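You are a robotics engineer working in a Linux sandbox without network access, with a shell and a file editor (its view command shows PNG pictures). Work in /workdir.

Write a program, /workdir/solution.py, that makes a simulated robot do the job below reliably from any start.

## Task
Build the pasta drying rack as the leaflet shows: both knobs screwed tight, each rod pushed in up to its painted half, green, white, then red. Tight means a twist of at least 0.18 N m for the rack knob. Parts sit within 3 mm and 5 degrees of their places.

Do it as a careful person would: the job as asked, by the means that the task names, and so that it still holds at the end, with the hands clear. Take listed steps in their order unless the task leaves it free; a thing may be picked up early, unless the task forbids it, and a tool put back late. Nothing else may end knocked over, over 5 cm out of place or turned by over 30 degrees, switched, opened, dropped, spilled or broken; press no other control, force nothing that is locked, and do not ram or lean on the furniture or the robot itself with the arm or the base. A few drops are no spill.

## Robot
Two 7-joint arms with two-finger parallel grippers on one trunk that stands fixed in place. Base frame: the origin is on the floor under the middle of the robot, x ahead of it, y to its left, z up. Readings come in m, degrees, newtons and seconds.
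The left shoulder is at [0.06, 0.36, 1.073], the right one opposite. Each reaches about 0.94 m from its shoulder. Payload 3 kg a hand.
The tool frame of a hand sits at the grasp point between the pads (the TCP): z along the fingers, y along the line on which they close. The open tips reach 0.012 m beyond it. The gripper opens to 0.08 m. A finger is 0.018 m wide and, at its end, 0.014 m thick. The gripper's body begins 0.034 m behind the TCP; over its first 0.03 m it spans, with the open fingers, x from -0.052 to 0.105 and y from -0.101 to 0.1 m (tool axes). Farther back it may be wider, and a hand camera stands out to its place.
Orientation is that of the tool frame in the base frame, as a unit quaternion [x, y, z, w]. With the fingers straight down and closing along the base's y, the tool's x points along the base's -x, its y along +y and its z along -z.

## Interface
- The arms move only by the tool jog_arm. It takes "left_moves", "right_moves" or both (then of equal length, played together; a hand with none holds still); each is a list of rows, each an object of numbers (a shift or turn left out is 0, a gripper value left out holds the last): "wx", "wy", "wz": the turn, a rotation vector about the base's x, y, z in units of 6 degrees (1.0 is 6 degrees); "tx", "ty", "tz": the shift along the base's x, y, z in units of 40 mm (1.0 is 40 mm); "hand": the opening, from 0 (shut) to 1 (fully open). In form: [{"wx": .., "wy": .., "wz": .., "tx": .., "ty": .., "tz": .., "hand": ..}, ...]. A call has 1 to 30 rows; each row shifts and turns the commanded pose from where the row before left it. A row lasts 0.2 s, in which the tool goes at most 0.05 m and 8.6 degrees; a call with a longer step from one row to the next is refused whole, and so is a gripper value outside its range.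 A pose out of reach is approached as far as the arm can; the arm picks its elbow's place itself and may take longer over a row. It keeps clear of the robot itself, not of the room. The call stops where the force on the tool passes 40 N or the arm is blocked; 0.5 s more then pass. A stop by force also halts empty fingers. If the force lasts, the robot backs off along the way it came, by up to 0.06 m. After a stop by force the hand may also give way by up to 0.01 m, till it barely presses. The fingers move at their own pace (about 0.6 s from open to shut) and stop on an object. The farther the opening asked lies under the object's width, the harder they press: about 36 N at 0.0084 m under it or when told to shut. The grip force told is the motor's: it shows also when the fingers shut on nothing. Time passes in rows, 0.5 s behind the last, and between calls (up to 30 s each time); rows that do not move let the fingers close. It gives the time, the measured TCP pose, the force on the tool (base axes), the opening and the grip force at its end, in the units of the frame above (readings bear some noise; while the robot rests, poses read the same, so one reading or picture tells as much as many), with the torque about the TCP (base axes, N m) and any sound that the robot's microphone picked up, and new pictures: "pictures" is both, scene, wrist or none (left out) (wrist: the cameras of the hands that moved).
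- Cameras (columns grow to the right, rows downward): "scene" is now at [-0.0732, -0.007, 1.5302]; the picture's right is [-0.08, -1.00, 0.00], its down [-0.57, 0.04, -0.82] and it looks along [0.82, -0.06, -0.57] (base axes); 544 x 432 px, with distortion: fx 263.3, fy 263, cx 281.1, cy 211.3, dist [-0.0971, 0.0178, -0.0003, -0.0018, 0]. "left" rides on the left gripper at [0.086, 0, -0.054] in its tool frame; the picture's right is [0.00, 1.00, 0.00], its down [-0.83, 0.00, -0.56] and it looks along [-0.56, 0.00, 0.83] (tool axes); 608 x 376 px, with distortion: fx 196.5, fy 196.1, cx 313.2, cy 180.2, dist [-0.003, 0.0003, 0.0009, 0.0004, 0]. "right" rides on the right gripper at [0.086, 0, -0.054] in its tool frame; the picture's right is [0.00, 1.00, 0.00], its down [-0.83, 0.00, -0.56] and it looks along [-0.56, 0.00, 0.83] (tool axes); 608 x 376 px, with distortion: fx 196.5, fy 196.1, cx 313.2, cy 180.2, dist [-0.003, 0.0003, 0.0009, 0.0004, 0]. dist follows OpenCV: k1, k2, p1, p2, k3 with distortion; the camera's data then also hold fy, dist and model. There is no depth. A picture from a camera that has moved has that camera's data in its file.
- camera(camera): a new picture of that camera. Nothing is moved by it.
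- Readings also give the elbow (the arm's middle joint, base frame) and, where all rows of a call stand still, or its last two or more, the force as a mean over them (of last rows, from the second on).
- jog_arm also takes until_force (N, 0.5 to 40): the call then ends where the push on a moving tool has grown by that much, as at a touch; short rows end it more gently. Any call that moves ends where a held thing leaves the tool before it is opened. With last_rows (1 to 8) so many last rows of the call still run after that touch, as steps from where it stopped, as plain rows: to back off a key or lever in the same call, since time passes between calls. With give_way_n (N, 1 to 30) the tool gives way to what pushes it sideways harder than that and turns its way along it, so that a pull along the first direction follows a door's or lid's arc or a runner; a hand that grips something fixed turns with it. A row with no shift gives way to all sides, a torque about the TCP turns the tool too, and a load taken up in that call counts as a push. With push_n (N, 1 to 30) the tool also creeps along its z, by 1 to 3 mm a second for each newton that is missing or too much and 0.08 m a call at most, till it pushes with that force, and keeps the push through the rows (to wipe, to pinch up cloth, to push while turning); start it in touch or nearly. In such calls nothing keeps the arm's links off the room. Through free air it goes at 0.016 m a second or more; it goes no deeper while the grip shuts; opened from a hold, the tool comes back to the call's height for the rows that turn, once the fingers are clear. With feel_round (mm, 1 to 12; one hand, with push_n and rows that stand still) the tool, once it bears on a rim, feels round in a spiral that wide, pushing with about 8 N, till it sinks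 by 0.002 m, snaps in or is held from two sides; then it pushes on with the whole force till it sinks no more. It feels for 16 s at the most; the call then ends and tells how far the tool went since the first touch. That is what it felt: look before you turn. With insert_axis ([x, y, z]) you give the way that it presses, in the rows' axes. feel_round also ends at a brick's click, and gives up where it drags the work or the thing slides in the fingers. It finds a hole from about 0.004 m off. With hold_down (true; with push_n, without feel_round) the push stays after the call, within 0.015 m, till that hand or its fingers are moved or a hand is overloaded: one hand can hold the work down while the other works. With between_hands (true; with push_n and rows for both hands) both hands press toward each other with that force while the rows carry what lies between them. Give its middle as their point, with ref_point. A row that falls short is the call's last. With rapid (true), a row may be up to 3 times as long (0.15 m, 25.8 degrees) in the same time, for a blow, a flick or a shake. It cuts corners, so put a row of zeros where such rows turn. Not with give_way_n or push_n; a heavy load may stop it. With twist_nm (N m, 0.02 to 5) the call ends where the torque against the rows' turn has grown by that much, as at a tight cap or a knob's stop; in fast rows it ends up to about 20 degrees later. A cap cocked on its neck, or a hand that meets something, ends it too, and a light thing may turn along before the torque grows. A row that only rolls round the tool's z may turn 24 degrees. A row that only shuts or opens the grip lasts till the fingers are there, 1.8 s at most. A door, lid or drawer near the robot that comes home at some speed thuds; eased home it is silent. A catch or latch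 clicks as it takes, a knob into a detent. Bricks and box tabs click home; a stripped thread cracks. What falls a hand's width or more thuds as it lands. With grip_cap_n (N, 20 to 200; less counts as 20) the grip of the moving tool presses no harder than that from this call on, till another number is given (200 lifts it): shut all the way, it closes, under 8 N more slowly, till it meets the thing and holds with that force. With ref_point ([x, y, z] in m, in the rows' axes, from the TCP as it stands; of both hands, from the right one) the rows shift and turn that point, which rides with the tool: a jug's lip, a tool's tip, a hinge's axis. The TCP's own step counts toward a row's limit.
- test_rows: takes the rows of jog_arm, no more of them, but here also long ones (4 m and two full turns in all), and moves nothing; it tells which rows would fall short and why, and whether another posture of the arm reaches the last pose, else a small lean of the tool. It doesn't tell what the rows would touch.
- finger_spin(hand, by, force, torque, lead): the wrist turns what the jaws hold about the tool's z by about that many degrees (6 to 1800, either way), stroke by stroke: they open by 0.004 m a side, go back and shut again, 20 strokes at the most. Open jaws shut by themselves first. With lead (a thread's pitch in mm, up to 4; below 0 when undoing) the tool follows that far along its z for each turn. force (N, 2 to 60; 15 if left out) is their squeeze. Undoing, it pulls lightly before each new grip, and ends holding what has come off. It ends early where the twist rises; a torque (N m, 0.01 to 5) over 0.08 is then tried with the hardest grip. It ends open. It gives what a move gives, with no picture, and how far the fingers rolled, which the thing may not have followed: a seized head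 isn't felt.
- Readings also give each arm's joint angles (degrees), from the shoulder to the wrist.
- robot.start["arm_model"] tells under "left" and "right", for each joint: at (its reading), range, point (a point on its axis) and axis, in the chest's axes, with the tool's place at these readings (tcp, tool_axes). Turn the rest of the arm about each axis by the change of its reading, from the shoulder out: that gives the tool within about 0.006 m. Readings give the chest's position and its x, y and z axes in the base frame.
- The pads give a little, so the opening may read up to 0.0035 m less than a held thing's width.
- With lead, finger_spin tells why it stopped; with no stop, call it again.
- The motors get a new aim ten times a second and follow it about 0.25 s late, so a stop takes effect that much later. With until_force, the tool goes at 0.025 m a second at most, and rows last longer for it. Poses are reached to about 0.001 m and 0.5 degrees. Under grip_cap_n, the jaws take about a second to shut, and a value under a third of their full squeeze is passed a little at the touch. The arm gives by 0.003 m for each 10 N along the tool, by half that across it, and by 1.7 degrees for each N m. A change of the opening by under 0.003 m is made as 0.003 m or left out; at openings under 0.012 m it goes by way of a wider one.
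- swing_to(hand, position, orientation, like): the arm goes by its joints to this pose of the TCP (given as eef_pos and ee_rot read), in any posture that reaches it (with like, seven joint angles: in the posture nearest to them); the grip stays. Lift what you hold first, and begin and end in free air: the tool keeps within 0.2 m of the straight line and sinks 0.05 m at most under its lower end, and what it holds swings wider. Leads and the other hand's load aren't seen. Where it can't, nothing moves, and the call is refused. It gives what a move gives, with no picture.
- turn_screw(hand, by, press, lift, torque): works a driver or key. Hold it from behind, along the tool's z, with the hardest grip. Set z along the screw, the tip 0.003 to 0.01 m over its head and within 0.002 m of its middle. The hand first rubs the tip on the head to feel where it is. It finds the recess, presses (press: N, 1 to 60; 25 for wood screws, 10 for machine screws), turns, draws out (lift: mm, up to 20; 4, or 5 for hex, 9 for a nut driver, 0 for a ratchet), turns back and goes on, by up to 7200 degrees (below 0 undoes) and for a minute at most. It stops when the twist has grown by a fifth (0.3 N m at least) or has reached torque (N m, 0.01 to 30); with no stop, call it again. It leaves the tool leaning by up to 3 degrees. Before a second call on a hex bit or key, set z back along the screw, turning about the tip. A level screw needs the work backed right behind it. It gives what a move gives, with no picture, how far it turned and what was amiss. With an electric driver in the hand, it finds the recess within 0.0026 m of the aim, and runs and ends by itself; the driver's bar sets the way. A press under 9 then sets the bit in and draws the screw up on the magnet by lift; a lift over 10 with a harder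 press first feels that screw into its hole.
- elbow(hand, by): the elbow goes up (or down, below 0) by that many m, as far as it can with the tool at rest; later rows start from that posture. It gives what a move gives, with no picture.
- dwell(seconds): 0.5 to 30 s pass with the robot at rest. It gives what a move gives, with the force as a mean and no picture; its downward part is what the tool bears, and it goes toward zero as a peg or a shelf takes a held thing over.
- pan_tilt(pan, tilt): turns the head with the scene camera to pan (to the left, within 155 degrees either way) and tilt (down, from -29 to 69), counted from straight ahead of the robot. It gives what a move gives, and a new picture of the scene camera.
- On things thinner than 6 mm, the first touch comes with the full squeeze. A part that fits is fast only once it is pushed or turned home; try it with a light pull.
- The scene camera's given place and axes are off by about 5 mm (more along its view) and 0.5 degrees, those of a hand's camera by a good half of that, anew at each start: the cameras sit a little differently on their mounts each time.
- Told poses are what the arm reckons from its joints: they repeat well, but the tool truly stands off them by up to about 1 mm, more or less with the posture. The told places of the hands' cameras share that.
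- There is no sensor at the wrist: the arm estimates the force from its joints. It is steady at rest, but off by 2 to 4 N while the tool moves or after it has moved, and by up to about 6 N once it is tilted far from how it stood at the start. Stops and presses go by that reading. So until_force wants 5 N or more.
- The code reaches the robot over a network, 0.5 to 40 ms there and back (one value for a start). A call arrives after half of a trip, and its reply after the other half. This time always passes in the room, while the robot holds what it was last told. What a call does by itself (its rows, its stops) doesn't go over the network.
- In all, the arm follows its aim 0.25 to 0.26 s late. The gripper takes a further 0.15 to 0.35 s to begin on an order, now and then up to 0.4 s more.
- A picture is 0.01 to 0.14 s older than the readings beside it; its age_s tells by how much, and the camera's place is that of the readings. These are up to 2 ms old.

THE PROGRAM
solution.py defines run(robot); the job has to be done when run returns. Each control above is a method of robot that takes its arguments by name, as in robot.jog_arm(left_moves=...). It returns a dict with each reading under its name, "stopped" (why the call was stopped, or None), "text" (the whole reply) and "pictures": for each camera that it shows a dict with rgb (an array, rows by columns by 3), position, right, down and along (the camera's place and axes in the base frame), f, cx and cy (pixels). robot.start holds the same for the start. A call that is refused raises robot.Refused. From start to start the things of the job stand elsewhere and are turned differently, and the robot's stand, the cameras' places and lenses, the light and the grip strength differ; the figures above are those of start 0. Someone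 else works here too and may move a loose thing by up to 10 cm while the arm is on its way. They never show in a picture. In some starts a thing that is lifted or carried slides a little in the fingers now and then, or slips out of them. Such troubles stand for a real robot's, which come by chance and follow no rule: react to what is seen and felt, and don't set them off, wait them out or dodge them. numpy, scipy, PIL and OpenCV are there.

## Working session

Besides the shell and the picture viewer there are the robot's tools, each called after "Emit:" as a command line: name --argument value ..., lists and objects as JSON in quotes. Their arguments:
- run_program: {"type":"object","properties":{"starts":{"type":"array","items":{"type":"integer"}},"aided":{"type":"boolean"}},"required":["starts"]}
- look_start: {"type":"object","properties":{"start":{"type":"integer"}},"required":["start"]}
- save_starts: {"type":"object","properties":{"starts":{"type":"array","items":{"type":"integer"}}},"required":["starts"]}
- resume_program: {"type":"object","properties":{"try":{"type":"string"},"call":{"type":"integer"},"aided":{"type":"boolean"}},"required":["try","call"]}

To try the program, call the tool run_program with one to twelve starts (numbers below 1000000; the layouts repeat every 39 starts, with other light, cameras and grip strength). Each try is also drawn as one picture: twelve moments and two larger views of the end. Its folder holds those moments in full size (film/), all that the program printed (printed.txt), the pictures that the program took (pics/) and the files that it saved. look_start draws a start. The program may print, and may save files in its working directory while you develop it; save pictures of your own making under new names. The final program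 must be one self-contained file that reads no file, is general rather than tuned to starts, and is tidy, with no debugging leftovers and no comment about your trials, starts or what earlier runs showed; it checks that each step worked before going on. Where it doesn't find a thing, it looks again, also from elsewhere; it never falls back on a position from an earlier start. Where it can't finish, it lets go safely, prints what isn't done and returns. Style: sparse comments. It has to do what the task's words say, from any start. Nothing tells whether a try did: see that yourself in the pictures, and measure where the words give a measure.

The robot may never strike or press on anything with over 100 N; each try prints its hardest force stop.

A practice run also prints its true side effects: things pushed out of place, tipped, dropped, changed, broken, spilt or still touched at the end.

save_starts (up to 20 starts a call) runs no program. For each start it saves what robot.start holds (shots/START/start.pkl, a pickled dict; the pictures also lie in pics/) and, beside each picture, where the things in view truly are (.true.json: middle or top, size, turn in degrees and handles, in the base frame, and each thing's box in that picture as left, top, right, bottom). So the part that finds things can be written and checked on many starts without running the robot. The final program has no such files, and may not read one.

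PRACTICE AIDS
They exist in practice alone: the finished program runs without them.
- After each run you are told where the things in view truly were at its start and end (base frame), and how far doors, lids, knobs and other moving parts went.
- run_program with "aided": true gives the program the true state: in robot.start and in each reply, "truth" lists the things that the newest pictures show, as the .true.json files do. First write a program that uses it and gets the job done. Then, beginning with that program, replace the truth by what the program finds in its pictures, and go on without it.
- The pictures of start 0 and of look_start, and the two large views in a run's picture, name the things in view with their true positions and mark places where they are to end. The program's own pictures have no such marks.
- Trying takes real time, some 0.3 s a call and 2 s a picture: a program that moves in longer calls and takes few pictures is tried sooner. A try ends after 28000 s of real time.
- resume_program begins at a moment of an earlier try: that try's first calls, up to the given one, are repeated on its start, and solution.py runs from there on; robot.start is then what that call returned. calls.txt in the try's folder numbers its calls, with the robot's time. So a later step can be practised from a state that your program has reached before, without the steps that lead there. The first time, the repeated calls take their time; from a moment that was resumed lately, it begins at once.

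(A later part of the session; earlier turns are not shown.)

```bash
cd /workdir && cat src/c_vision.py
```

```text
# ---------------------------------------------------------------- vision

# Typical log(R/B), log(R/G) and log(G) of each colour against the table top, and their spreads.
TINTS = np.array([[0.6, 0.225, -0.4], [0.58, 0.3, -1.1], [0.0, -0.35, -0.5], [0.1, 0.04, 0.0],
                  [0.88, 0.78, -0.9], [0.1, 0.05, -1.5], [0, 0, 0]], np.float32)
SPREADS = np.array([[0.16, 0.08, 0.6], [0.2, 0.1, 0.45], [0.2, 0.15, 0.7], [0.16, 0.1, 0.45],
                    [0.28, 0.2, 0.7], [0.5, 0.25, 0.5], [9, 9, 9]], np.float32)
OUTLINE, CREASE, HOLE = range(3)


class View:
    """An undistorted picture, its camera's pose, and where the grippers were."""

    def __init__(self, picture, pose, hands, scene, greys):
        self.pose, self.hands = pose, hands
        self.lens = np.array([[picture['f'], 0, picture['cx']],
                              [0, picture.get('fy', picture['f']), picture['cy']], [0, 0, 1]])
        self.image = cv2.undistort(np.asarray(picture['rgb'], np.float32), self.lens,
                                   np.array(picture.get('dist', np.zeros(5)), float))
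        self.grey = self._table_colour(scene, greys)

    def _table_colour(self, scene, greys):
        """The table's brightness in this picture, with its usual hue in this camera's."""
        spots = np.mgrid[0.58:0.98:0.008, -0.4:0.62:0.008, TABLE:TABLE + 1].reshape(3, -1).T
        seen = self.read(self.project(spots)[0][None])[0][self.shows(spots, scene)]
        seen = seen[(np.abs(np.log((seen[:, 0] + 4) / (seen[:, 2] + 4)) + 0.07) < 0.33) & (seen[:, 1] > 70)]
        if len(seen) > 150:
            greys.append(np.median(seen, 0))
        greys = np.array(greys or [(140, 143, 150)], np.float32)
        return np.median(greys / greys[:, 1:2], 0) * greys[-1, 1]

    def shows(self, points, scene=()):
        """Which points are in the picture and hidden neither by a hand nor by these things."""
        inside, eye = self.project(points)[1], place(self.pose)
        inside[inside] = first_hit(self.hands + list(scene), eye, points[inside] - eye)[0] < 0
        return inside

    def project(self, points):
        local = apply(inverse(self.pose), points) @ self.lens.T
        pixels = local[..., :2] / np.maximum(local[..., 2:], 1e-3)
        inside = ((pixels > 4) & (pixels < np.array(self.image.shape[1::-1]) - 5)).all(-1)
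        return pixels, inside & (local[..., 2] > 0.02)

    def rays(self, pixels):
        return np.c_[pixels, np.ones(len(pixels))] @ inverse(self.lens).T @ self.pose[:3, :3].T

    def read(self, pixels):
        return cv2.remap(self.image, pixels.astype(np.float32), None, cv2.INTER_LINEAR,
                         borderMode=cv2.BORDER_REPLICATE)

    def likeness(self, rgb, colour):
        r, g, b = np.moveaxis(np.log((rgb + 4) / (self.grey + 4)), -1, 0)
        far = (((np.stack([r - b, r - g, g], -1) - TINTS[colour]) / SPREADS[colour]) ** 2).sum(-1)
        return 1 / (1 + (far / 4.5) ** 2)


class Edges:
    """Points along a thing's visible edges, each with the edge strength found across it."""

    def __init__(self, view, thing, scene, span):
        self.view, self.thing, self.span = view, thing, span
        self._sample()
        self._keep_visible(scene + view.hands)
        self.score = self._measure() if len(self.points) else np.zeros((0, 4 * span + 1), np.float32)

    def _sample(self):
        view, pose = self.view, self.thing.pose
        eye = apply(inverse(pose), place(view.pose))
        solids = self.thing.solids
        a, b, n1, n2, out = np.vstack([s.edges for s in solids]).transpose(1, 0, 2)
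        hole = np.concatenate([np.arange(len(s.edges)) >= s.first_hole for s in solids])
        colour = np.concatenate([np.full(len(s.edges), s.colour) for s in solids])
        f1, f2 = ((unit(eye - a) * n).sum(1) for n in (n1, n2))
        kind = np.select([hole & (f1 > 0.4), f1 * f2 < 0, (np.minimum(f1, f2) > 0.12) & ((n1 * n2).sum(1) < 0.75)],
                         [HOLE, OUTLINE, CREASE], -1)
        length = norm(b - a)
        count = np.where((kind >= 0) & (colour != OTHER), np.ceil(length / 0.001), 0).astype(int)
        edge = np.repeat(np.arange(len(a)), count)
        along = (np.arange(len(edge)) - (np.cumsum(count) - count)[edge] + 0.5) / count[edge]
        points = apply(pose, a[edge] + along[:, None] * (b - a)[edge])
        step = ((b - a) / np.maximum(count, 1)[:, None])[edge] @ pose[:3, :3].T
        pixels, inside = view.project(points)
        gone = np.cumsum(inside * norm(view.project(points + step)[0] - pixels) / np.where(hole[edge], 2, 4))
        keep = np.flatnonzero(np.diff(np.floor(gone), prepend=0) > 0)
        self.edge, self.points, self.pixels = edge[keep], points[keep], pixels[keep]
        self.kind, self.inner = kind[self.edge], colour[self.edge]
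        sight = self.points - place(view.pose)
        across = np.cross(step[keep], sight)
        across *= np.sign((across * (out[self.edge] @ pose[:3, :3].T)).sum(1))[:, None]
        normals = across @ view.pose[:3, :2] / np.diag(view.lens)[:2]
        self.normals = unit(normals)
        self.gain = across / (norm(normals) * (sight @ view.pose[:3, 2]) + 1e-18)[:, None]

    def _keep_visible(self, scene):
        scene = [self.thing] + [t for t in scene if t is not self.thing]
        (owner, colour), (beyond, self.outer) = (
            first_hit(scene, place(self.view.pose), self.view.rays(self.pixels + side * self.normals))
            for side in (-1.5, 2))
        keep = (owner == 0) & (colour == self.inner) & ((self.kind == OUTLINE) | (beyond == 0))
        keep &= ~np.isin(beyond, [i for i, t in enumerate(scene) if i and t in self.view.hands])
        for name in 'edge points pixels kind inner outer normals gain'.split():
            setattr(self, name, getattr(self, name)[keep])
        self.clear = (self.kind == HOLE) | (self.inner != self.outer)
        self.weight = np.where(self.clear, 1, 0.4) / np.sqrt(1 + np.bincount(self.edge)[self.edge] / 12)

    def _measure(self):
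        offsets = np.arange(-2 * self.span - 5, 2 * self.span + 6) / 2
        line = self.pixels[:, None] + offsets[:, None] * self.normals[:, None]
        beside = (self.normals[:, ::-1] * [-1, 1])[:, None] * np.where(self.kind == HOLE, 0.5, 1.3)[:, None, None]
        rgb = sum(self.view.read(line + k * beside) for k in (-1, 0, 1)) / 3
        inner, outer = rgb[:, 1:-9], rgb[:, 9:-1]
        slope = norm(rgb[:, 2:-2][:, 4:] + rgb[:, 2:-2][:, 3:-1] - rgb[:, 2:-2][:, 1:-3] - rgb[:, 2:-2][:, :-4])
        left, middle, right = slope[:, :-2], slope[:, 1:-1], slope[:, 2:]
        self.found = offsets[5:-5] + np.clip((right - left) / (4 * (2 * middle - left - right) + 1e-6), -0.25, 0.25)
        own, other, kind = self.inner[:, None], self.outer[:, None], self.kind[:, None]
        like = self.view.likeness
        brighter = np.tanh(6 * np.log((inner[..., 1] + 4) / (outer[..., 1] + 4)))
        fitting = np.select(
            [kind == HOLE, other == OTHER, (own == WOOD) & (other == DARK), (own == DARK) & (other == WOOD)],
            [like(outer, own) * np.maximum(-brighter, 0), like(inner, own) * (1 - 0.75 * like(outer, own)),
             like(inner, own) * like(outer, other) * (0.6 + 0.4 * brighter),
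             like(inner, own) * like(outer, other) * (0.6 - 0.4 * brighter)],
            like(inner, own) * like(outer, other))
        strength = np.tanh((middle / (0.22 * (rgb[:, 5:-5].mean(-1) + 30))) ** 2)
        return (strength * fitting * (middle >= left) * (middle > right)).astype(np.float32)

    def support(self):
        """For each of the thing's axes: the plain edge points that the picture bears out, and all."""
        borne = self.score[:, 2 * self.span - 3:2 * self.span + 4].max(1, initial=0) > 0.2
        share = unit(self.gain @ self.thing.pose[:3, :3]) ** 2 * self.clear[:, None]
        return np.array([borne @ share, share.sum(0)])


class Freedom:
    """Lets things or views move as one in a frame, or each alike in its own; spreads in mm and degrees."""

    def __init__(self, members, spreads, frame=None):
        self.members, self.frame = members, frame
        self.spreads = np.array(spreads, float) * np.repeat([1e-3, np.pi / 180], 3)
        self.used = np.zeros(6)

    def slopes(self, edges):
        slopes = np.zeros((len(edges.points), 6))
        for member, sign in ((edges.thing, 1), (edges.view, -1)):
            if member in self.members:
                frame = member.pose if self.frame is None else self.frame
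                lever = np.cross(edges.points - place(frame), edges.gain)
                slopes += sign * np.c_[edges.gain @ frame[:3, :3], lever @ frame[:3, :3]]
        return slopes * self.spreads

    def shift(self, step):
        self.used += step
        step = step * self.spreads
        change = move(step[:3]) @ turn(np.degrees(step[3:]))
        for member in self.members:
            frame = member.pose if self.frame is None else self.frame
            member.pose = frame @ change @ inverse(frame) @ member.pose


def fit(views, things, scene, freedoms, span=16, pads=False):
    """Moves the freedoms until the things' edges lie on the pictures'. Gives the share that does."""
    random = np.random.default_rng(0)
    for reach in (span, span // 2, 3, 3):
        edges = [Edges(view, thing, scene, reach) for view in views for thing in things + view.hands[:pads]]
        score, weight = np.vstack([e.score for e in edges]), np.concatenate([e.weight for e in edges])
        if len(score) < 8:
            return 0.0
        found = np.vstack([e.found for e in edges if len(e.points)])
        slopes = np.vstack([np.hstack([f.slopes(e) for f in freedoms]) for e in edges])
        used = np.concatenate([f.used for f in freedoms])
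        step = np.zeros(len(used))
        if reach > 3:
            step = _search(score * weight[:, None], slopes, used, random)
        for window in (1.6, 1.1, 0.8, 0.7):
            near = score * np.exp(-0.5 * ((found - (slopes @ step)[:, None]) / window) ** 2)
            rows, best = np.arange(len(near)), near.argmax(1)
            pull = slopes.T * near[rows, best] * weight / 0.5 ** 2
            step = np.linalg.solve(pull @ slopes + np.eye(len(step)), pull @ found[rows, best] - used)
        for freedom, part in zip(freedoms, step.reshape(-1, 6)):
            freedom.shift(part)
    borne, seen = sum(e.support() for e in edges)
    return min(borne.sum() / max(seen.sum(), 12), ((borne + 2) / (seen + 2)).min() + 0.15)


def _search(score, slopes, used, random):
    """Tries many steps of each freedom in turn, ever finer, for the most edge strength."""
    step = np.zeros(len(used))
    centre = score.shape[1] // 2
    for scale, blur in ((1.2, 4), (0.5, 3), (0.2, 2), (0.08, 1.5)):
        kernel = np.exp(-0.5 * (np.arange(-8, 9) / blur) ** 2).astype(np.float32)
        soft = np.minimum(cv2.filter2D(score.astype(np.float32), -1, kernel[None], borderType=cv2.BORDER_CONSTANT),
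                          1.2 * score.max(1, keepdims=True))
        for first in range(0, len(used), 6):
            block = slice(first, first + 6)
            rows = np.flatnonzero(slopes[:, block].any(1))
            if not len(rows) or norm(slopes[rows, block]).max() < 1:
                continue
            thin = len(rows) // 300 + 1
            rows = rows[::thin]
            tries = np.vstack([np.zeros(6), scale * random.normal(size=(600, 6)) * slopes[:, block].any(0)])
            index = np.rint(2 * (slopes[rows] @ step + tries @ slopes[rows, block].T)).astype(int) + centre
            gain = thin * (soft[rows, np.clip(index, 0, 2 * centre)] * (np.abs(index - centre) <= centre)).sum(1)
            step[block] += tries[np.argmax(gain - 0.5 * norm(used[block] + step[block] + tries) ** 2)]
    return step


def search(views, solids, rest, around, reach, headings, scene=()):
    """The three poses near a place where a thing lying as in `rest` best matches the pictures' colours."""
    inner, outer, colours = [], [], []
    for solid in solids:
        if solid.colour == OTHER or any(other.radius > 3 * solid.radius for other in solids):
            continue
        corners = apply(rest, solid.edges[:, :2].reshape(-1, 3))
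        low, high = corners.min(0), corners.max(0)
        half, middle = (high - low)[:2] / 2, (high + low)[:2] / 2
        angle = np.linspace(0, 2 * np.pi, 24, endpoint=False)
        rim = np.c_[np.cos(angle), np.sin(angle)]
        rim /= np.abs(rim).max(1, keepdims=True)
        height = np.full(len(rim), high[2] - min(0.007, (high[2] - low[2]) / 4))
        inner.append(np.c_[middle + rim * np.maximum(half - 0.008, half / 3), height])
        outer.append(np.c_[middle + rim * (half + 0.008), height])
        colours += [solid.colour] * len(rim)
    inner, outer, cell = np.vstack(inner), np.vstack(outer), 0.003
    size, border = int(reach / cell), int(np.abs(outer[:, :2]).max() * 1.5 / cell) + 2
    ticks = np.arange(-size - border, size + border + 1) * cell
    grid = np.stack(np.meshgrid(around[0] + ticks, around[1] + ticks, inner[:, 2].mean(), indexing='ij'), -1)[:, :, 0]
    maps, weight = dict.fromkeys(colours, 0), 1e-3
    for view in views:
        rgb, inside = view.read(view.project(grid)[0]), view.shows(grid, scene)
        weight += inside
        for colour in maps:
            maps[colour] += inside * (view.likeness(rgb, colour) - (colour == WOOD) * view.likeness(rgb, DARK))
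    totals = np.zeros((len(headings), 2 * size + 1, 2 * size + 1), np.float32)
    for total, angle in zip(totals, headings):
        for points, sign in ((inner, 1), (outer, -0.7)):
            cells = np.rint(apply(turn(Z, angle), points)[:, :2] / cell).astype(int) + border
            for (i, j), colour in zip(cells, colours):
                window = np.s_[i:i + 2 * size + 1, j:j + 2 * size + 1]
                total += sign * maps[colour][window] / weight[window]
    for _ in range(3):
        k, i, j = np.unravel_index(totals.argmax(), totals.shape)
        totals[:, max(i - 4, 0):i + 5, max(j - 4, 0):j + 5] = -np.inf
        yield move(around[0] + (i - size) * cell, around[1] + (j - size) * cell, 0) @ turn(Z, headings[k]) @ rest
```

```bash
cd /workdir && cat src/d_arm.py
```

```text
# ---------------------------------------------------------------- arms

class Failed(Exception):
    """A step did not work out and may be tried again."""


def tool_pose(position, yaw=0, lean=0, side=0):
    """Fingers down, then leaning their tips forward and to the left, then turned about the vertical."""
    return move(position) @ turn(Z, yaw) @ turn(X, side) @ turn(Y, 180 - lean)


class Arm:
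    def __init__(self, job, name, side):
        self.job, self.name, self.side = job, name, side
        self.shoulder = np.array([0.06, 0.36 * side, 1.073])
        self.rest = tool_pose((0.48, 0.5 * side, 1.1))
        self.aim = self.pose
        self.sag = np.zeros(6)
        self.held = self.grip = None
        self.greys = []
        picture = job.state['pictures'][name]
        camera = move(picture['position'])
        camera[:3, :3] = np.array([picture['right'], picture['down'], picture['along']]).T
        self.mount = inverse(self.pose) @ camera

    @property
    def pose(self):
        pose = move(self.job.state[self.name + '_eef_pos'])
        pose[:3, :3] = Rotation.from_quat(self.job.state[self.name + '_ee_rot']).as_matrix()
        return pose

    @property
    def opening(self):
        return self.job.state[self.name + '_opening']

    def spare(self, *poses):
        """How much reach is left at the farthest of these poses."""
        def left_over(pose):
            wrist = apply(pose, -0.207 * Z) - self.shoulder
            along = wrist @ pose[:3, 2]
            return 0.716 - np.hypot(along, norm(wrist - along * pose[:3, 2]) - 0.088)
        return min(map(left_over, poses))

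    def choose(self, holds, poses):
        """The first hold on a part that reaches all its poses with ease, else the one that reaches best."""
        return max(holds, key=lambda hold: min(0.012, self.spare(*(pose @ hold for pose in poses))))

    def within_reach(self, pose):
        way = unit((self.shoulder - place(pose)) * [1, 1, 0])
        return move(1.3 * max(0.015 - self.spare(pose), 0) * way) @ pose

    def bearing(self, point):
        return np.degrees(np.arctan2(*(point - self.shoulder)[1::-1]))

    def yaw_for(self, pose):
        """The turn about the vertical that takes the tool to this pose, if the wrist allows one."""
        yaw = heading(pose @ turn(Z, 90)) - 90
        return next((y for y in (yaw, yaw + 360) if -190 < self.side * (y - self.bearing(place(pose))) < 100), None)

    def exact(self, pose):
        """The aim that ends at this pose, given how the arm last stood off its aim."""
        return move(place(pose) - self.sag[:3]) @ turn(-self.sag[3:]) @ move(-place(pose)) @ pose

    def rows(self, poses, step=0.048, spin=8.4):
        rows = []
        for pose in poses:
            shift, rotation = place(pose) - place(self.aim), rotation_between(self.aim, pose)
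            count = int(np.ceil(max(norm(shift) / step, norm(rotation) / spin, 1)))
            values = np.r_[shift / 0.04, rotation / 6] / count
            rows += [dict(zip(('tx', 'ty', 'tz', 'wx', 'wy', 'wz'), values.tolist())) for _ in range(count)]
            self.aim = pose
        return rows

    def call(self, name, **arguments):
        try:
            reply = self.job.state = getattr(self.job.robot, name)(**arguments)
        except self.job.robot.Refused as refusal:
            self.aim = self.pose
            raise Failed(f'the {self.name} arm refused: {refusal}')
        if self.held:
            self.held.pose = self.pose @ self.grip
            if 'left the tool' in reply['text'] or self.opening < 0.003:
                self.held, self.aim = None, self.pose
                raise Failed('a part slipped out of the fingers')
        return reply

    def jog(self, rows, **options):
        """Plays rows. False if they ended at the touch or twist that was asked for."""
        for first in range(0, len(rows), 30):
            reply = self.call('jog_arm', **{self.name + '_moves': rows[first:first + 30]}, **options)
            short = 'out of reach' in reply['text']
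            if reply['stopped'] or short:
                self.aim = self.pose
                if short or 'asked' not in reply['text']:
                    raise Failed(f"the {self.name} arm {'fell short' if short else 'was stopped'}")
                return False
        return True

    def go(self, *poses, step=0.048, spin=8.4, opening=None, **options):
        rows = self.rows(poses, step, spin)
        if opening is not None:
            rows[0]['hand'] = opening / 0.08
        return self.jog(rows, **options)

    def bring(self, *poses, **options):
        """Moves the held part through poses of its own."""
        return self.go(*(self.exact(pose @ inverse(self.grip)) for pose in poses), **options)

    def slide(self, shift, **options):
        return self.go(move(shift) @ self.aim, **options)

    def press(self, shift, force, step=0.004):
        """Goes straight on until it touches. True if it did."""
        start = self.aim
        if self.slide(shift, step=step, until_force=force):
            return False
        self.aim = move(unit(shift) * ((place(self.pose) - place(start)) @ unit(shift))) @ start
        return True

    def feel(self, pose):
        """Goes slowly where there may be something in the way."""
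        if not self.go(pose, step=0.01, until_force=12):
            raise Failed(f'the {self.name} hand met something')

    def fingers(self, opening):
        self.jog([{'hand': opening / 0.08}])

    def release(self, opening):
        """Opens, and draws the fingers back along themselves."""
        self.held = None
        self.jog([{'hand': opening / 0.08}] + self.rows([self.aim @ move(-0.04 * Z)], 0.02))

    def park(self):
        """Goes up and back to its resting place."""
        x, y, z = place(self.aim)
        if norm(place(self.aim) - place(self.rest)) > 0.01:
            self.go(move(max(min(0.6 - x, 0), -0.08), 0, max(1.08 - z, 0)) @ self.aim, self.rest)

    def withdraw(self):
        """Backs out of whatever it was at, parks, and takes up its plain posture."""
        if not self.held:
            self.fingers(min(self.opening + 0.008, 0.08))
            way = -0.04 * self.aim[:3, 2]
        elif self.held.solids in ROD.values():
            way = -0.13 * self.held.pose[:3, 0] * (self.aim[0, 3] > 0.6)
        else:
            way = 0.07 * Z
        for motion in (lambda: self.slide(way, step=0.02), self.park):
            with contextlib.suppress(Failed):
                motion()
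        angles = self.job.state[self.name + '_joint angles']
        if max(abs(angles[2]), abs(angles[4])) > 45 and norm(place(self.pose) - place(self.rest)) < 0.15:
            self.call('swing_to', hand=self.name, position=place(self.rest).tolist(), like=[0, -20, 0, 135, 0, 60, 0],
                      orientation=Rotation.from_matrix(self.rest[:3, :3]).as_quat().tolist())
            self.aim = self.pose

    def look(self):
        """Lets the arm come to rest, notes how it stands off its aim, and takes a picture."""
        self.call('dwell', seconds=0.5)
        off = np.r_[place(self.pose) - place(self.aim), rotation_between(self.aim, self.pose)]
        limit = np.repeat([0.002, 0.6], 3)
        self.sag = np.clip(off, -limit, limit)
        picture = self.job.robot.camera(camera=self.name)['pictures'][self.name]
        arms = sorted(self.job.arms, key=lambda arm: arm is not self)
        hands = [Thing(gripper(arm.opening), arm.pose) for arm in arms]
        return View(picture, self.pose @ self.mount, hands, self.job.scene, self.greys)
```

```bash
cd /workdir && sed -n 1,400p src/e_job.py
```

```text
# ---------------------------------------------------------------- the job

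SEEN, FAINT = 0.5, 0.35
ROD_ORDER = [GREEN] * 2 + [WHITE] * 3 + [RED] * 2
NUDGES = [np.array([x, y, 0]) * 0.003 for x, y in ((0, 0), (0, 0), (1, 0), (-1, 0), (0, 1), (0, -1))]
THREAD_PITCH, THREAD_LENGTH, KNOB_GRIP = 0.00125, 0.0075, 0.018
RAIL_HOLD = tool_pose((0, HOLE_PITCH / 2, 0.009), 90, -35)
ROLLS = (0, 20, 40, 55)
PLAY = 0.009


def aloft(tool):
    """The tool's pose straight above, clear of the rack's top."""
    return raised(tool, TABLE + 0.31 - tool[2, 3])


def carry_along(group, pose):
    change = pose @ inverse(group[0].pose)
    for thing in group:
        thing.pose = change @ thing.pose


class Job:
    def __init__(self, robot):
        self.robot, self.state = robot, robot.start
        self.arms = self.left, self.right = Arm(self, 'left', 1), Arm(self, 'right', -1)
        # A group is a thing on the table, followed by the parts that it carries.
        self.groups = [[Thing(solids, move(0, 0, TABLE))] for solids in (BASE, POST_BOARD, ROD_BOARD, RAIL_BOARD)]
        self.rack, post_tray, rod_tray, rail_tray = self.groups
        self.base, *self.boards = (group[0] for group in self.groups)
        self.posts, self.knobs = (
            [Part(solids, kind, post_tray, move(*at, slot_height), self.base, move(0, y, seat_height))
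             for at, y in zip(slots, (-SOCKET_Y, SOCKET_Y))]
            for solids, kind, slots, slot_height, seat_height in (
                (POST, POST_KIND, HOLDERS, HOLDER_TOP - TENON, SOCKET_FLOOR),
                (KNOB, KNOB_KIND, PEDESTALS, PEDESTAL_TOP, RAIL_TOP)))
        self.rail = Part(RAIL, RAIL_KIND, rail_tray, move(0, 0, RAIL_REST), self.base, move(0, 0, RAIL_HEIGHT))
        self.rods = [Part(ROD[OTHER], ROD_KIND, rod_tray, move(0, y, ROD_REST), self.base) for y in CRADLES]
        self.scene = [thing for group in self.groups for thing in group]
        self.last_overview = None, None
        self.to_turn = 0

    def other(self, arm):
        return self.right if arm is self.left else self.left

    def holder(self):
        return next((arm for arm in self.arms if arm.held), None)

    def regroup(self, part, group=None):
        for other in self.groups:
            if part in other:
                other.remove(part)
        if group is not None:
            group.append(part)

    # ---- finding things

    def align(self, views, group, spreads, span=16, need=SEEN):
        """Fits a group as one piece. Keeps the result only if the pictures bear it out."""
        before = group[0].pose
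        if fit(views, group, self.scene, [Freedom(group, spreads, before)], span) > need:
            return True
        carry_along(group, before)
        return False

    def find(self, views, group, around, reach):
        """Searches the table for a group that stands on its first member."""
        lead = group[0]
        before = lead.pose
        in_the_way = [self.base] if lead.solids is RAIL_BOARD else []
        for pose in search(views, lead.solids, move(0, 0, TABLE), around, reach, range(-30, 31, 3), in_the_way):
            carry_along(group, pose)
            if self.align(views, group, (8, 12, 0, 0, 0, 1.5), 20):
                return True
        carry_along(group, before)
        return False

    def survey(self):
        """Finds the kit, and from several sides of it how the hand cameras sit on their mounts."""
        left, right = self.arms
        right.go(tool_pose((0.56, -0.25, 1.1), 10), opening=0.08)
        left.go(tool_pose((0.6, 0.2, 1.1)), opening=0.08)
        shots = {arm: [arm.look()] for arm in self.arms}
        for views in shots.values():
            fit(views, [], [], [Freedom(views, (2.5, 2.5, 5, 0, 0, 0))], 12, pads=True)
        self.keep_mounts(shots)
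        missing = self.groups
        for y in (None, 0.35, 0.05):
            if y is not None:
                left.go(tool_pose((0.58, y, 1.16)))
                shots[left].append(left.look())
            missing = [g for g in missing if not self.find(shots[left] + shots[right], g, (0.78, 0.1), 0.5)]
            if not missing:
                break
        else:
            raise Failed('the kit was not found')
        for arm, at, yaw, lean in ((left, (-0.16, 0.12, 0.3), -50, 12), (right, (-0.2, -0.26, 0.27), 50, 15),
                                   (right, (-0.24, -0.36, 0.24), -10, 10), (left, (-0.17, 0.03, 0.26), 45, 10)):
            arm.go(arm.within_reach(tool_pose(place(self.base.pose) + at, yaw, lean)))
            shots[arm].append(arm.look())
        views = shots[left] + shots[right]
        self.read_rods(shots[right])
        freedoms = ([Freedom(own, (1.5, 1.5, 2, 0.25, 0.25, 0.25)) for own in shots.values()]
                    + [Freedom(group, (3, 3, 0, 0, 0, 0.5), group[0].pose) for group in self.groups]
                    + [Freedom([self.rail], (1, 2, 0, 0, 0, 0.3))]
                    + [Freedom([view], (0.3, 0.3, 0.3, 0.05, 0.05, 0.05)) for view in views])
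        if fit(views, [t for t in self.scene if t not in self.knobs], self.scene, freedoms, 8, pads=True) < SEEN:
            raise Failed('the pictures of the kit do not agree')
        for own in freedoms[-len(views):]:
            own.shift(-own.used)
        self.keep_mounts(shots)
        right.park()

    @staticmethod
    def keep_mounts(shots):
        for arm, views in shots.items():
            arm.mount = inverse(views[0].hands[0].pose) @ views[0].pose

    def read_rods(self, views):
        """Tells the rods by the colour of their painted halves, and gives each its hole."""
        def colour_of(rod):
            paint = apply(rod.pose, np.outer(np.linspace(-0.1, -0.03, 8), X))
            votes = dict.fromkeys(ROD_ORDER, 0)
            for view in views:
                seen = view.read(view.project(paint)[0][None])[0][view.shows(paint)]
                for colour in votes:
                    votes[colour] += view.likeness(seen, colour).sum()
            return max(votes, key=votes.get)

        self.locate(views, self.rods[0].tray)
        colours = {rod: colour_of(rod) for rod in self.rods}
        self.rods.sort(key=lambda rod: (ROD_ORDER.index(colours[rod]), -rod.pose[1, 3]))
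        if [colours[rod] for rod in self.rods] != ROD_ORDER:
            raise Failed('the colours of the rods are not clear')
        for hole, rod in enumerate(self.rods):
            rod.solids, rod.seat = ROD[colours[rod]], move(0, (3 - hole) * HOLE_PITCH, RAIL_HEIGHT)

    def overview(self):
        """Looks at the rack and the parts on its left from above."""
        if self.last_overview[0] is not self.state:
            self.right.park()
            self.left.go(self.left.within_reach(tool_pose(place(self.base.pose) + (-0.19, 0.12, 0.32), 0, 24)))
            views = [self.left.look()]
            self.last_overview = self.state, views
            self.locate(views, self.rack)
        return self.last_overview[1]

    def look_down(self, spot):
        """Two views of a place on the table, from above the height of the rack."""
        arm = self.left if spot[1] > self.base.pose[1, 3] - 0.13 else self.right
        self.other(arm).park()
        views = []
        for yaw in (-35, 35):
            arm.go(arm.within_reach(swung(tool_pose((spot[0] - 0.1, spot[1], TABLE + 0.32)), spot, yaw)))
            views.append(arm.look())
        return views

    def locate(self, views, group):
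        """Makes sure of where the rack or a board stands, which may have been moved."""
        lead = group[0]
        carry_along(group, raised(lead.pose, TABLE - lead.pose[2, 3]))
        if not (self.align(views, group, (3, 3, 0, 0, 0, 0.7)) or self.align(views, group, (12, 12, 0, 0, 0, 4), 28)
                or self.find(views, group, place(lead.pose), 0.14)):
            raise Failed('the rack or a board is not to be seen')

    # ---- handling parts

    def pick(self, arm, part, hold, opening, spreads, above, need=SEEN):
        """Comes down on a part, looking once more just before, and grips it."""
        if part in part.tray:
            part.slot = inverse(part.tray[0].pose) @ part.pose
            self.regroup(part)
        for _ in range(3):
            before = part.pose
            arm.go(part.pose @ move(above) @ hold, opening=opening)
            if not self.align([arm.look()], [part], spreads, 24, need):
                raise Failed('a part is not where it was')
            if part.distance(before) < 0.005:
                break
        arm.go(arm.exact(part.pose @ move(above / 2) @ hold), arm.exact(part.pose @ hold), step=0.0125)
        arm.fingers(0)
        if abs(arm.opening - part.kind.width) > 0.003:
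            raise Failed('the grip missed')
        off = inverse(part.pose @ hold) @ arm.pose
        arm.grip = inverse(hold @ move(off[0, 3], 0, off[2, 3]) @ turn(Y, rotation_between(np.eye(4), off)[1]))
        arm.held = part

    def see_grip(self, arm, views):
        """Measures how the part has slid and turned between the pads, by a little or by a lot."""
        part, tries = arm.held, []
        starts = [(tilt, 3, 1.2, 12) for tilt in (0, 2.5, -2.5, 5, 7.5, 10)] + [(0, 6, 4, 24), (0, 14, 8, 44)]
        for tilt, slide, swing, span in starts:
            part.pose = arm.pose @ turn(Y, tilt) @ arm.grip
            freedom = Freedom([part], (slide, 0.3, slide, 0.1, swing, 0.1), arm.pose)
            share = fit(views, [part], self.scene, [freedom], span)
            tries.append((share - 0.002 * span - 0.008 * abs(tilt), part.pose))
            if share > 0.92:
                break
        share, part.pose = max(tries, key=lambda tried: tried[0])
        if share < FAINT:
            raise Failed('the held part cannot be made out')
        arm.grip = inverse(arm.pose) @ part.pose

    def gauge(self, arm):
        """Measures the held part against the rack, from the holding hand and from the other one."""
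        views, part = [arm.look(), self.other(arm).look()], arm.held
        self.locate(views, self.rack)
        self.see_grip(arm, views)
        freedoms = [Freedom(self.rack, (1.5, 1, 1, 0, 0, 0.3), self.base.pose),
                    Freedom([part], (1.5, 0.3, 1.5, 0.1, 0.7, 0.1), arm.pose),
                    Freedom(views[1:], (1.5, 1.5, 1.5, 0.15, 0.15, 0.15))]
        fit(views, self.rack + [part], self.scene, freedoms, 8)
        arm.grip = inverse(arm.pose) @ part.pose

    def line_up(self, arm, offset):
        """Holds the part at an offset from its seat, and corrects until it is seen to be there."""
        part = arm.held
        for _ in range(3):
            arm.bring(part.goal @ offset)
            self.gauge(arm)
            if part.distance(part.goal @ offset) < 0.005:
                return

    def put_down(self, arm, rim, stand_off):
        """Lowers the held part into its seat, trying about it if it lands on the rim."""
        part = arm.held
        for nudge in NUDGES:
            self.line_up(arm, move(stand_off))
            arm.bring(raised(part.goal, stand_off[2]), move(nudge) @ raised(part.goal, rim + 0.01), step=0.012)
            start = arm.aim
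            for force in (6, 9):
                arm.press((part.goal[2, 3] - part.pose[2, 3] - 0.005) * Z, force)
                left_over = part.pose[2, 3] - part.goal[2, 3]
                if left_over < 0.003:
                    self.regroup(part, self.rack)
                    return
                if left_over > rim - 0.006:
                    break
            arm.go(start, step=0.015)
        raise Failed('a part does not go in')

    def confirm(self, part, spreads):
        """Checks from above that a part sits in its seat."""
        self.regroup(part)
        views = self.overview()
        part.pose = part.goal
        if not self.align(views, [part], spreads) or part.distance(part.goal) > 0.004:
            raise Failed('a part does not sit at its place')
        part.pose = part.goal
        self.regroup(part, self.rack)

    # ---- stray parts

    def spot(self, views, part, around):
        """Searches the pictures for a part that lies loose under or near a pose. True if it is there."""
        others = [thing for thing in self.scene if thing is not part and thing not in self.boards]
        tries = [(0.7, part.pose, False)]
        for lying, floor in itertools.product(part.kind.lies, (0, BOARD_TOP, PEDESTAL_TOP)):
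            rest = raised(lying, TABLE + floor)
            under = raised(level(around), -around[2, 3]) @ rest
            for part.pose in (under, *search(views, part.solids, rest, place(around), 0.2, range(0, 360, 5), others)):
                share = fit(views, [part], self.scene, [Freedom([part], (6, 6, 6, 4, 4, 4))])
                plain, whole = (sum(Edges(view, part, scene, 1).clear.sum() for view in views)
                                for scene in (self.scene, []))
                points = part.outline()
                if points[:, 2].min() > TABLE - 0.004 and not any(t.contains([points.mean(0)]) for t in others):
                    tries.append((share * min(0.3 + plain / max(whole, 1), 1), part.pose, True))
        _, part.pose, found = max(tries, key=lambda tried: tried[0])
        return found

    def seek(self, part):
        """Looks for a stray part on its board, on the rack, where it was last, and to either side."""
        spots = [(part.home, part.tray), (part.goal, self.rack), (part.pose, None)]
        for pose, group in spots + [(self.base.pose @ move(-0.06, y, 0), None) for y in (0.32, -0.32)]:
            views = self.look_down(place(pose))
            if group:
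                self.locate(views, group)
                part.pose = pose = part.goal if group is self.rack else part.home
                if self.align(views, [part], (4, 4, 3, 1, 1, 1), 12, 0.7) and part.distance(pose) < 0.009:
                    return self.regroup(part, group)
            if self.spot(views, part, pose):
                return
        raise Failed('a part is lost')

    def has_room(self, part, hold, way):
        """Whether the open hand and the part in it touch nothing else along these poses of the tool."""
        solids = gripper(part.kind.width + PLAY)
        if Thing(solids[:2], hold).meets(Thing(part.solids, np.eye(4))):
            return False
        for tool in (tool for start, end in zip(way, way[1:]) for tool in between(start, end)):
            hand, load = Thing(solids, tool), Thing(part.solids, raised(tool @ inverse(hold), 0.005))
            if hand.outline()[:, 2].min() < TABLE + 0.002 or any(
                    hand.meets(other) or other not in self.boards and load.meets(other)
                    for other in self.scene if other is not part):
                return False
        return True

    def plan_retrieval(self, part):
        """The arm, its yaw, the part's pose and the hold that serve best where it lies and at its slot."""
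        plans, kind = [], part.kind
        for twin, grip, lean, back in itertools.product(kind.twins, kind.grips, range(-60, 61, 10), (0, 0.003, 0.006)):
            hold = grip @ tool_pose((0, 0, 0), 0, lean) @ move(-back * Z)
            there, home = part.pose @ twin @ hold, part.home @ hold
            if abs(there[2, 1]) > 0.2 or there[2, 2] > -0.5:
                continue
            way = [there, aloft(there), aloft(home), home]
            for arm in self.arms:
                yaw = arm.yaw_for(there)
                if yaw is not None and arm.spare(*way) > 0.008:
                    cost = (max(there[2, 2], home[2, 2]) + abs(there[2, 1]) + abs(yaw) / 1000 + 20 * back
                            + abs(grip[0, 3]))
                    plans.append((cost, way, arm, yaw, part.pose @ twin, hold))
        for _, way, *plan in sorted(plans, key=lambda plan: plan[0]):
            if self.has_room(part, plan[-1], way):
                return plan
        raise Failed('a part lies where it cannot be taken')

    def retrieve(self, part):
        """Finds a stray part and puts it back in its slot."""
        self.seek(part)
        if part in part.tray + self.rack:
            return
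        arm, yaw, part.pose, hold = self.plan_retrieval(part)
        self.other(arm).park()
        above, width = aloft(part.pose @ hold), part.kind.width
        halfway = arm.within_reach(swung(above, place(above), -yaw / 2))
        arm.go(halfway, above, opening=width + PLAY)
        arm.feel(raised(part.pose @ hold, 0.05))
        self.pick(arm, part, hold, width + PLAY, (2, 2, 2, 1, 1, 1), 0.05 * part.pose[2, :3])
        arm.feel(above)
        arm.go(halfway)
        self.lay_back(arm)
        self.seek(part)
        if part not in part.tray:
            raise Failed('a part did not stay in its slot')

    def lay_back(self, arm):
        """Sets the held part down in its slot."""
        part = arm.held
        self.other(arm).park()
        arm.go(arm.within_reach(aloft(part.home @ inverse(arm.grip))))
        arm.feel(raised(part.home, 0.055) @ inverse(arm.grip))
        with contextlib.suppress(Failed):
            views = [arm.look()]
            self.locate(views, part.tray)
            self.see_grip(arm, views)
        for nudge in NUDGES[1:] + [2 * nudge for nudge in NUDGES[2:]]:
            arm.bring(raised(part.pose, 0.005), move(nudge) @ raised(part.home, 0.04), step=0.01)
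            arm.press(-0.043 * Z, 6)
            if part.pose[2, 3] - part.home[2, 3] < 0.02:
                break
        arm.release(arm.opening + PLAY)
        arm.park()

    # ---- base, posts and rail

    def draw_base_near(self):
        """Draws the base by its collar toward the robot until the rail can be set on it."""
        arm = self.left
        hold = tool_pose((0, SOCKET_Y, COLLAR_TOP + 0.001), -180, -15)

        def lacking():
            return 0.004 - arm.spare(raised(self.rail.goal, 0.046) @ RAIL_HOLD)

        if lacking() < 0.003:
            return
        way = [tool_pose(place(self.base.pose) + at, yaw, lean)
               for at, yaw, lean in (((-0.2, 0.06, 0.32), -60, 0), ((-0.14, 0.06, 0.3), -180, -15))]
        arm.go(*way, opening=0.056)
        for _ in range(3):
            arm.go(self.base.pose @ move(-0.02, -0.02, 0.1) @ hold)
            self.locate([arm.look()], self.rack)
            if lacking() < 0.003:
                break
            arm.go(*(arm.exact(raised(self.base.pose @ hold, z)) for z in (0.03, 0)), step=0.02)
            arm.fingers(0)
            if abs(arm.opening - 0.039) > 0.004:
                raise Failed('the grip missed the collar')
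            self.base.pose = move(place(self.base.pose) - 1.05 * lacking() * X)
            arm.go(arm.exact(self.base.pose @ hold), step=0.004, spin=1)
            arm.fingers(0.056)
            arm.slide(0.03 * Z)
        arm.go(*way[::-1])
        if lacking() > 0.004:
            raise Failed('the base stays out of reach')

    def set_post(self, post):
        arm, eye = self.arms
        if post in post.tray:
            self.locate(self.overview(), post.tray)
            holds = [tool_pose((0, 0, POST_TOP + 0.017), yaw, lean)
                     for yaw, lean in ((-15, 15), (-20, 22), (-30, 29), (-38, 36))]
            hold = arm.choose(holds, [post.pose, raised(post.pose, 0.075), post.goal, raised(post.goal, 0.06)])
            arm.go(move(-0.06, 0, 0.08) @ post.pose @ hold, opening=0.04)
            self.pick(arm, post, hold, 0.04, (4, 4, 0, 0, 0, 0.2), 0.05 * Z)
            arm.slide(0.075 * Z, step=0.015)
            self.see_grip(arm, [arm.look()])
            arm.bring(move(-0.03, -0.07, post.goal[2, 3] + 0.075 - post.pose[2, 3]) @ level(post.pose))
```

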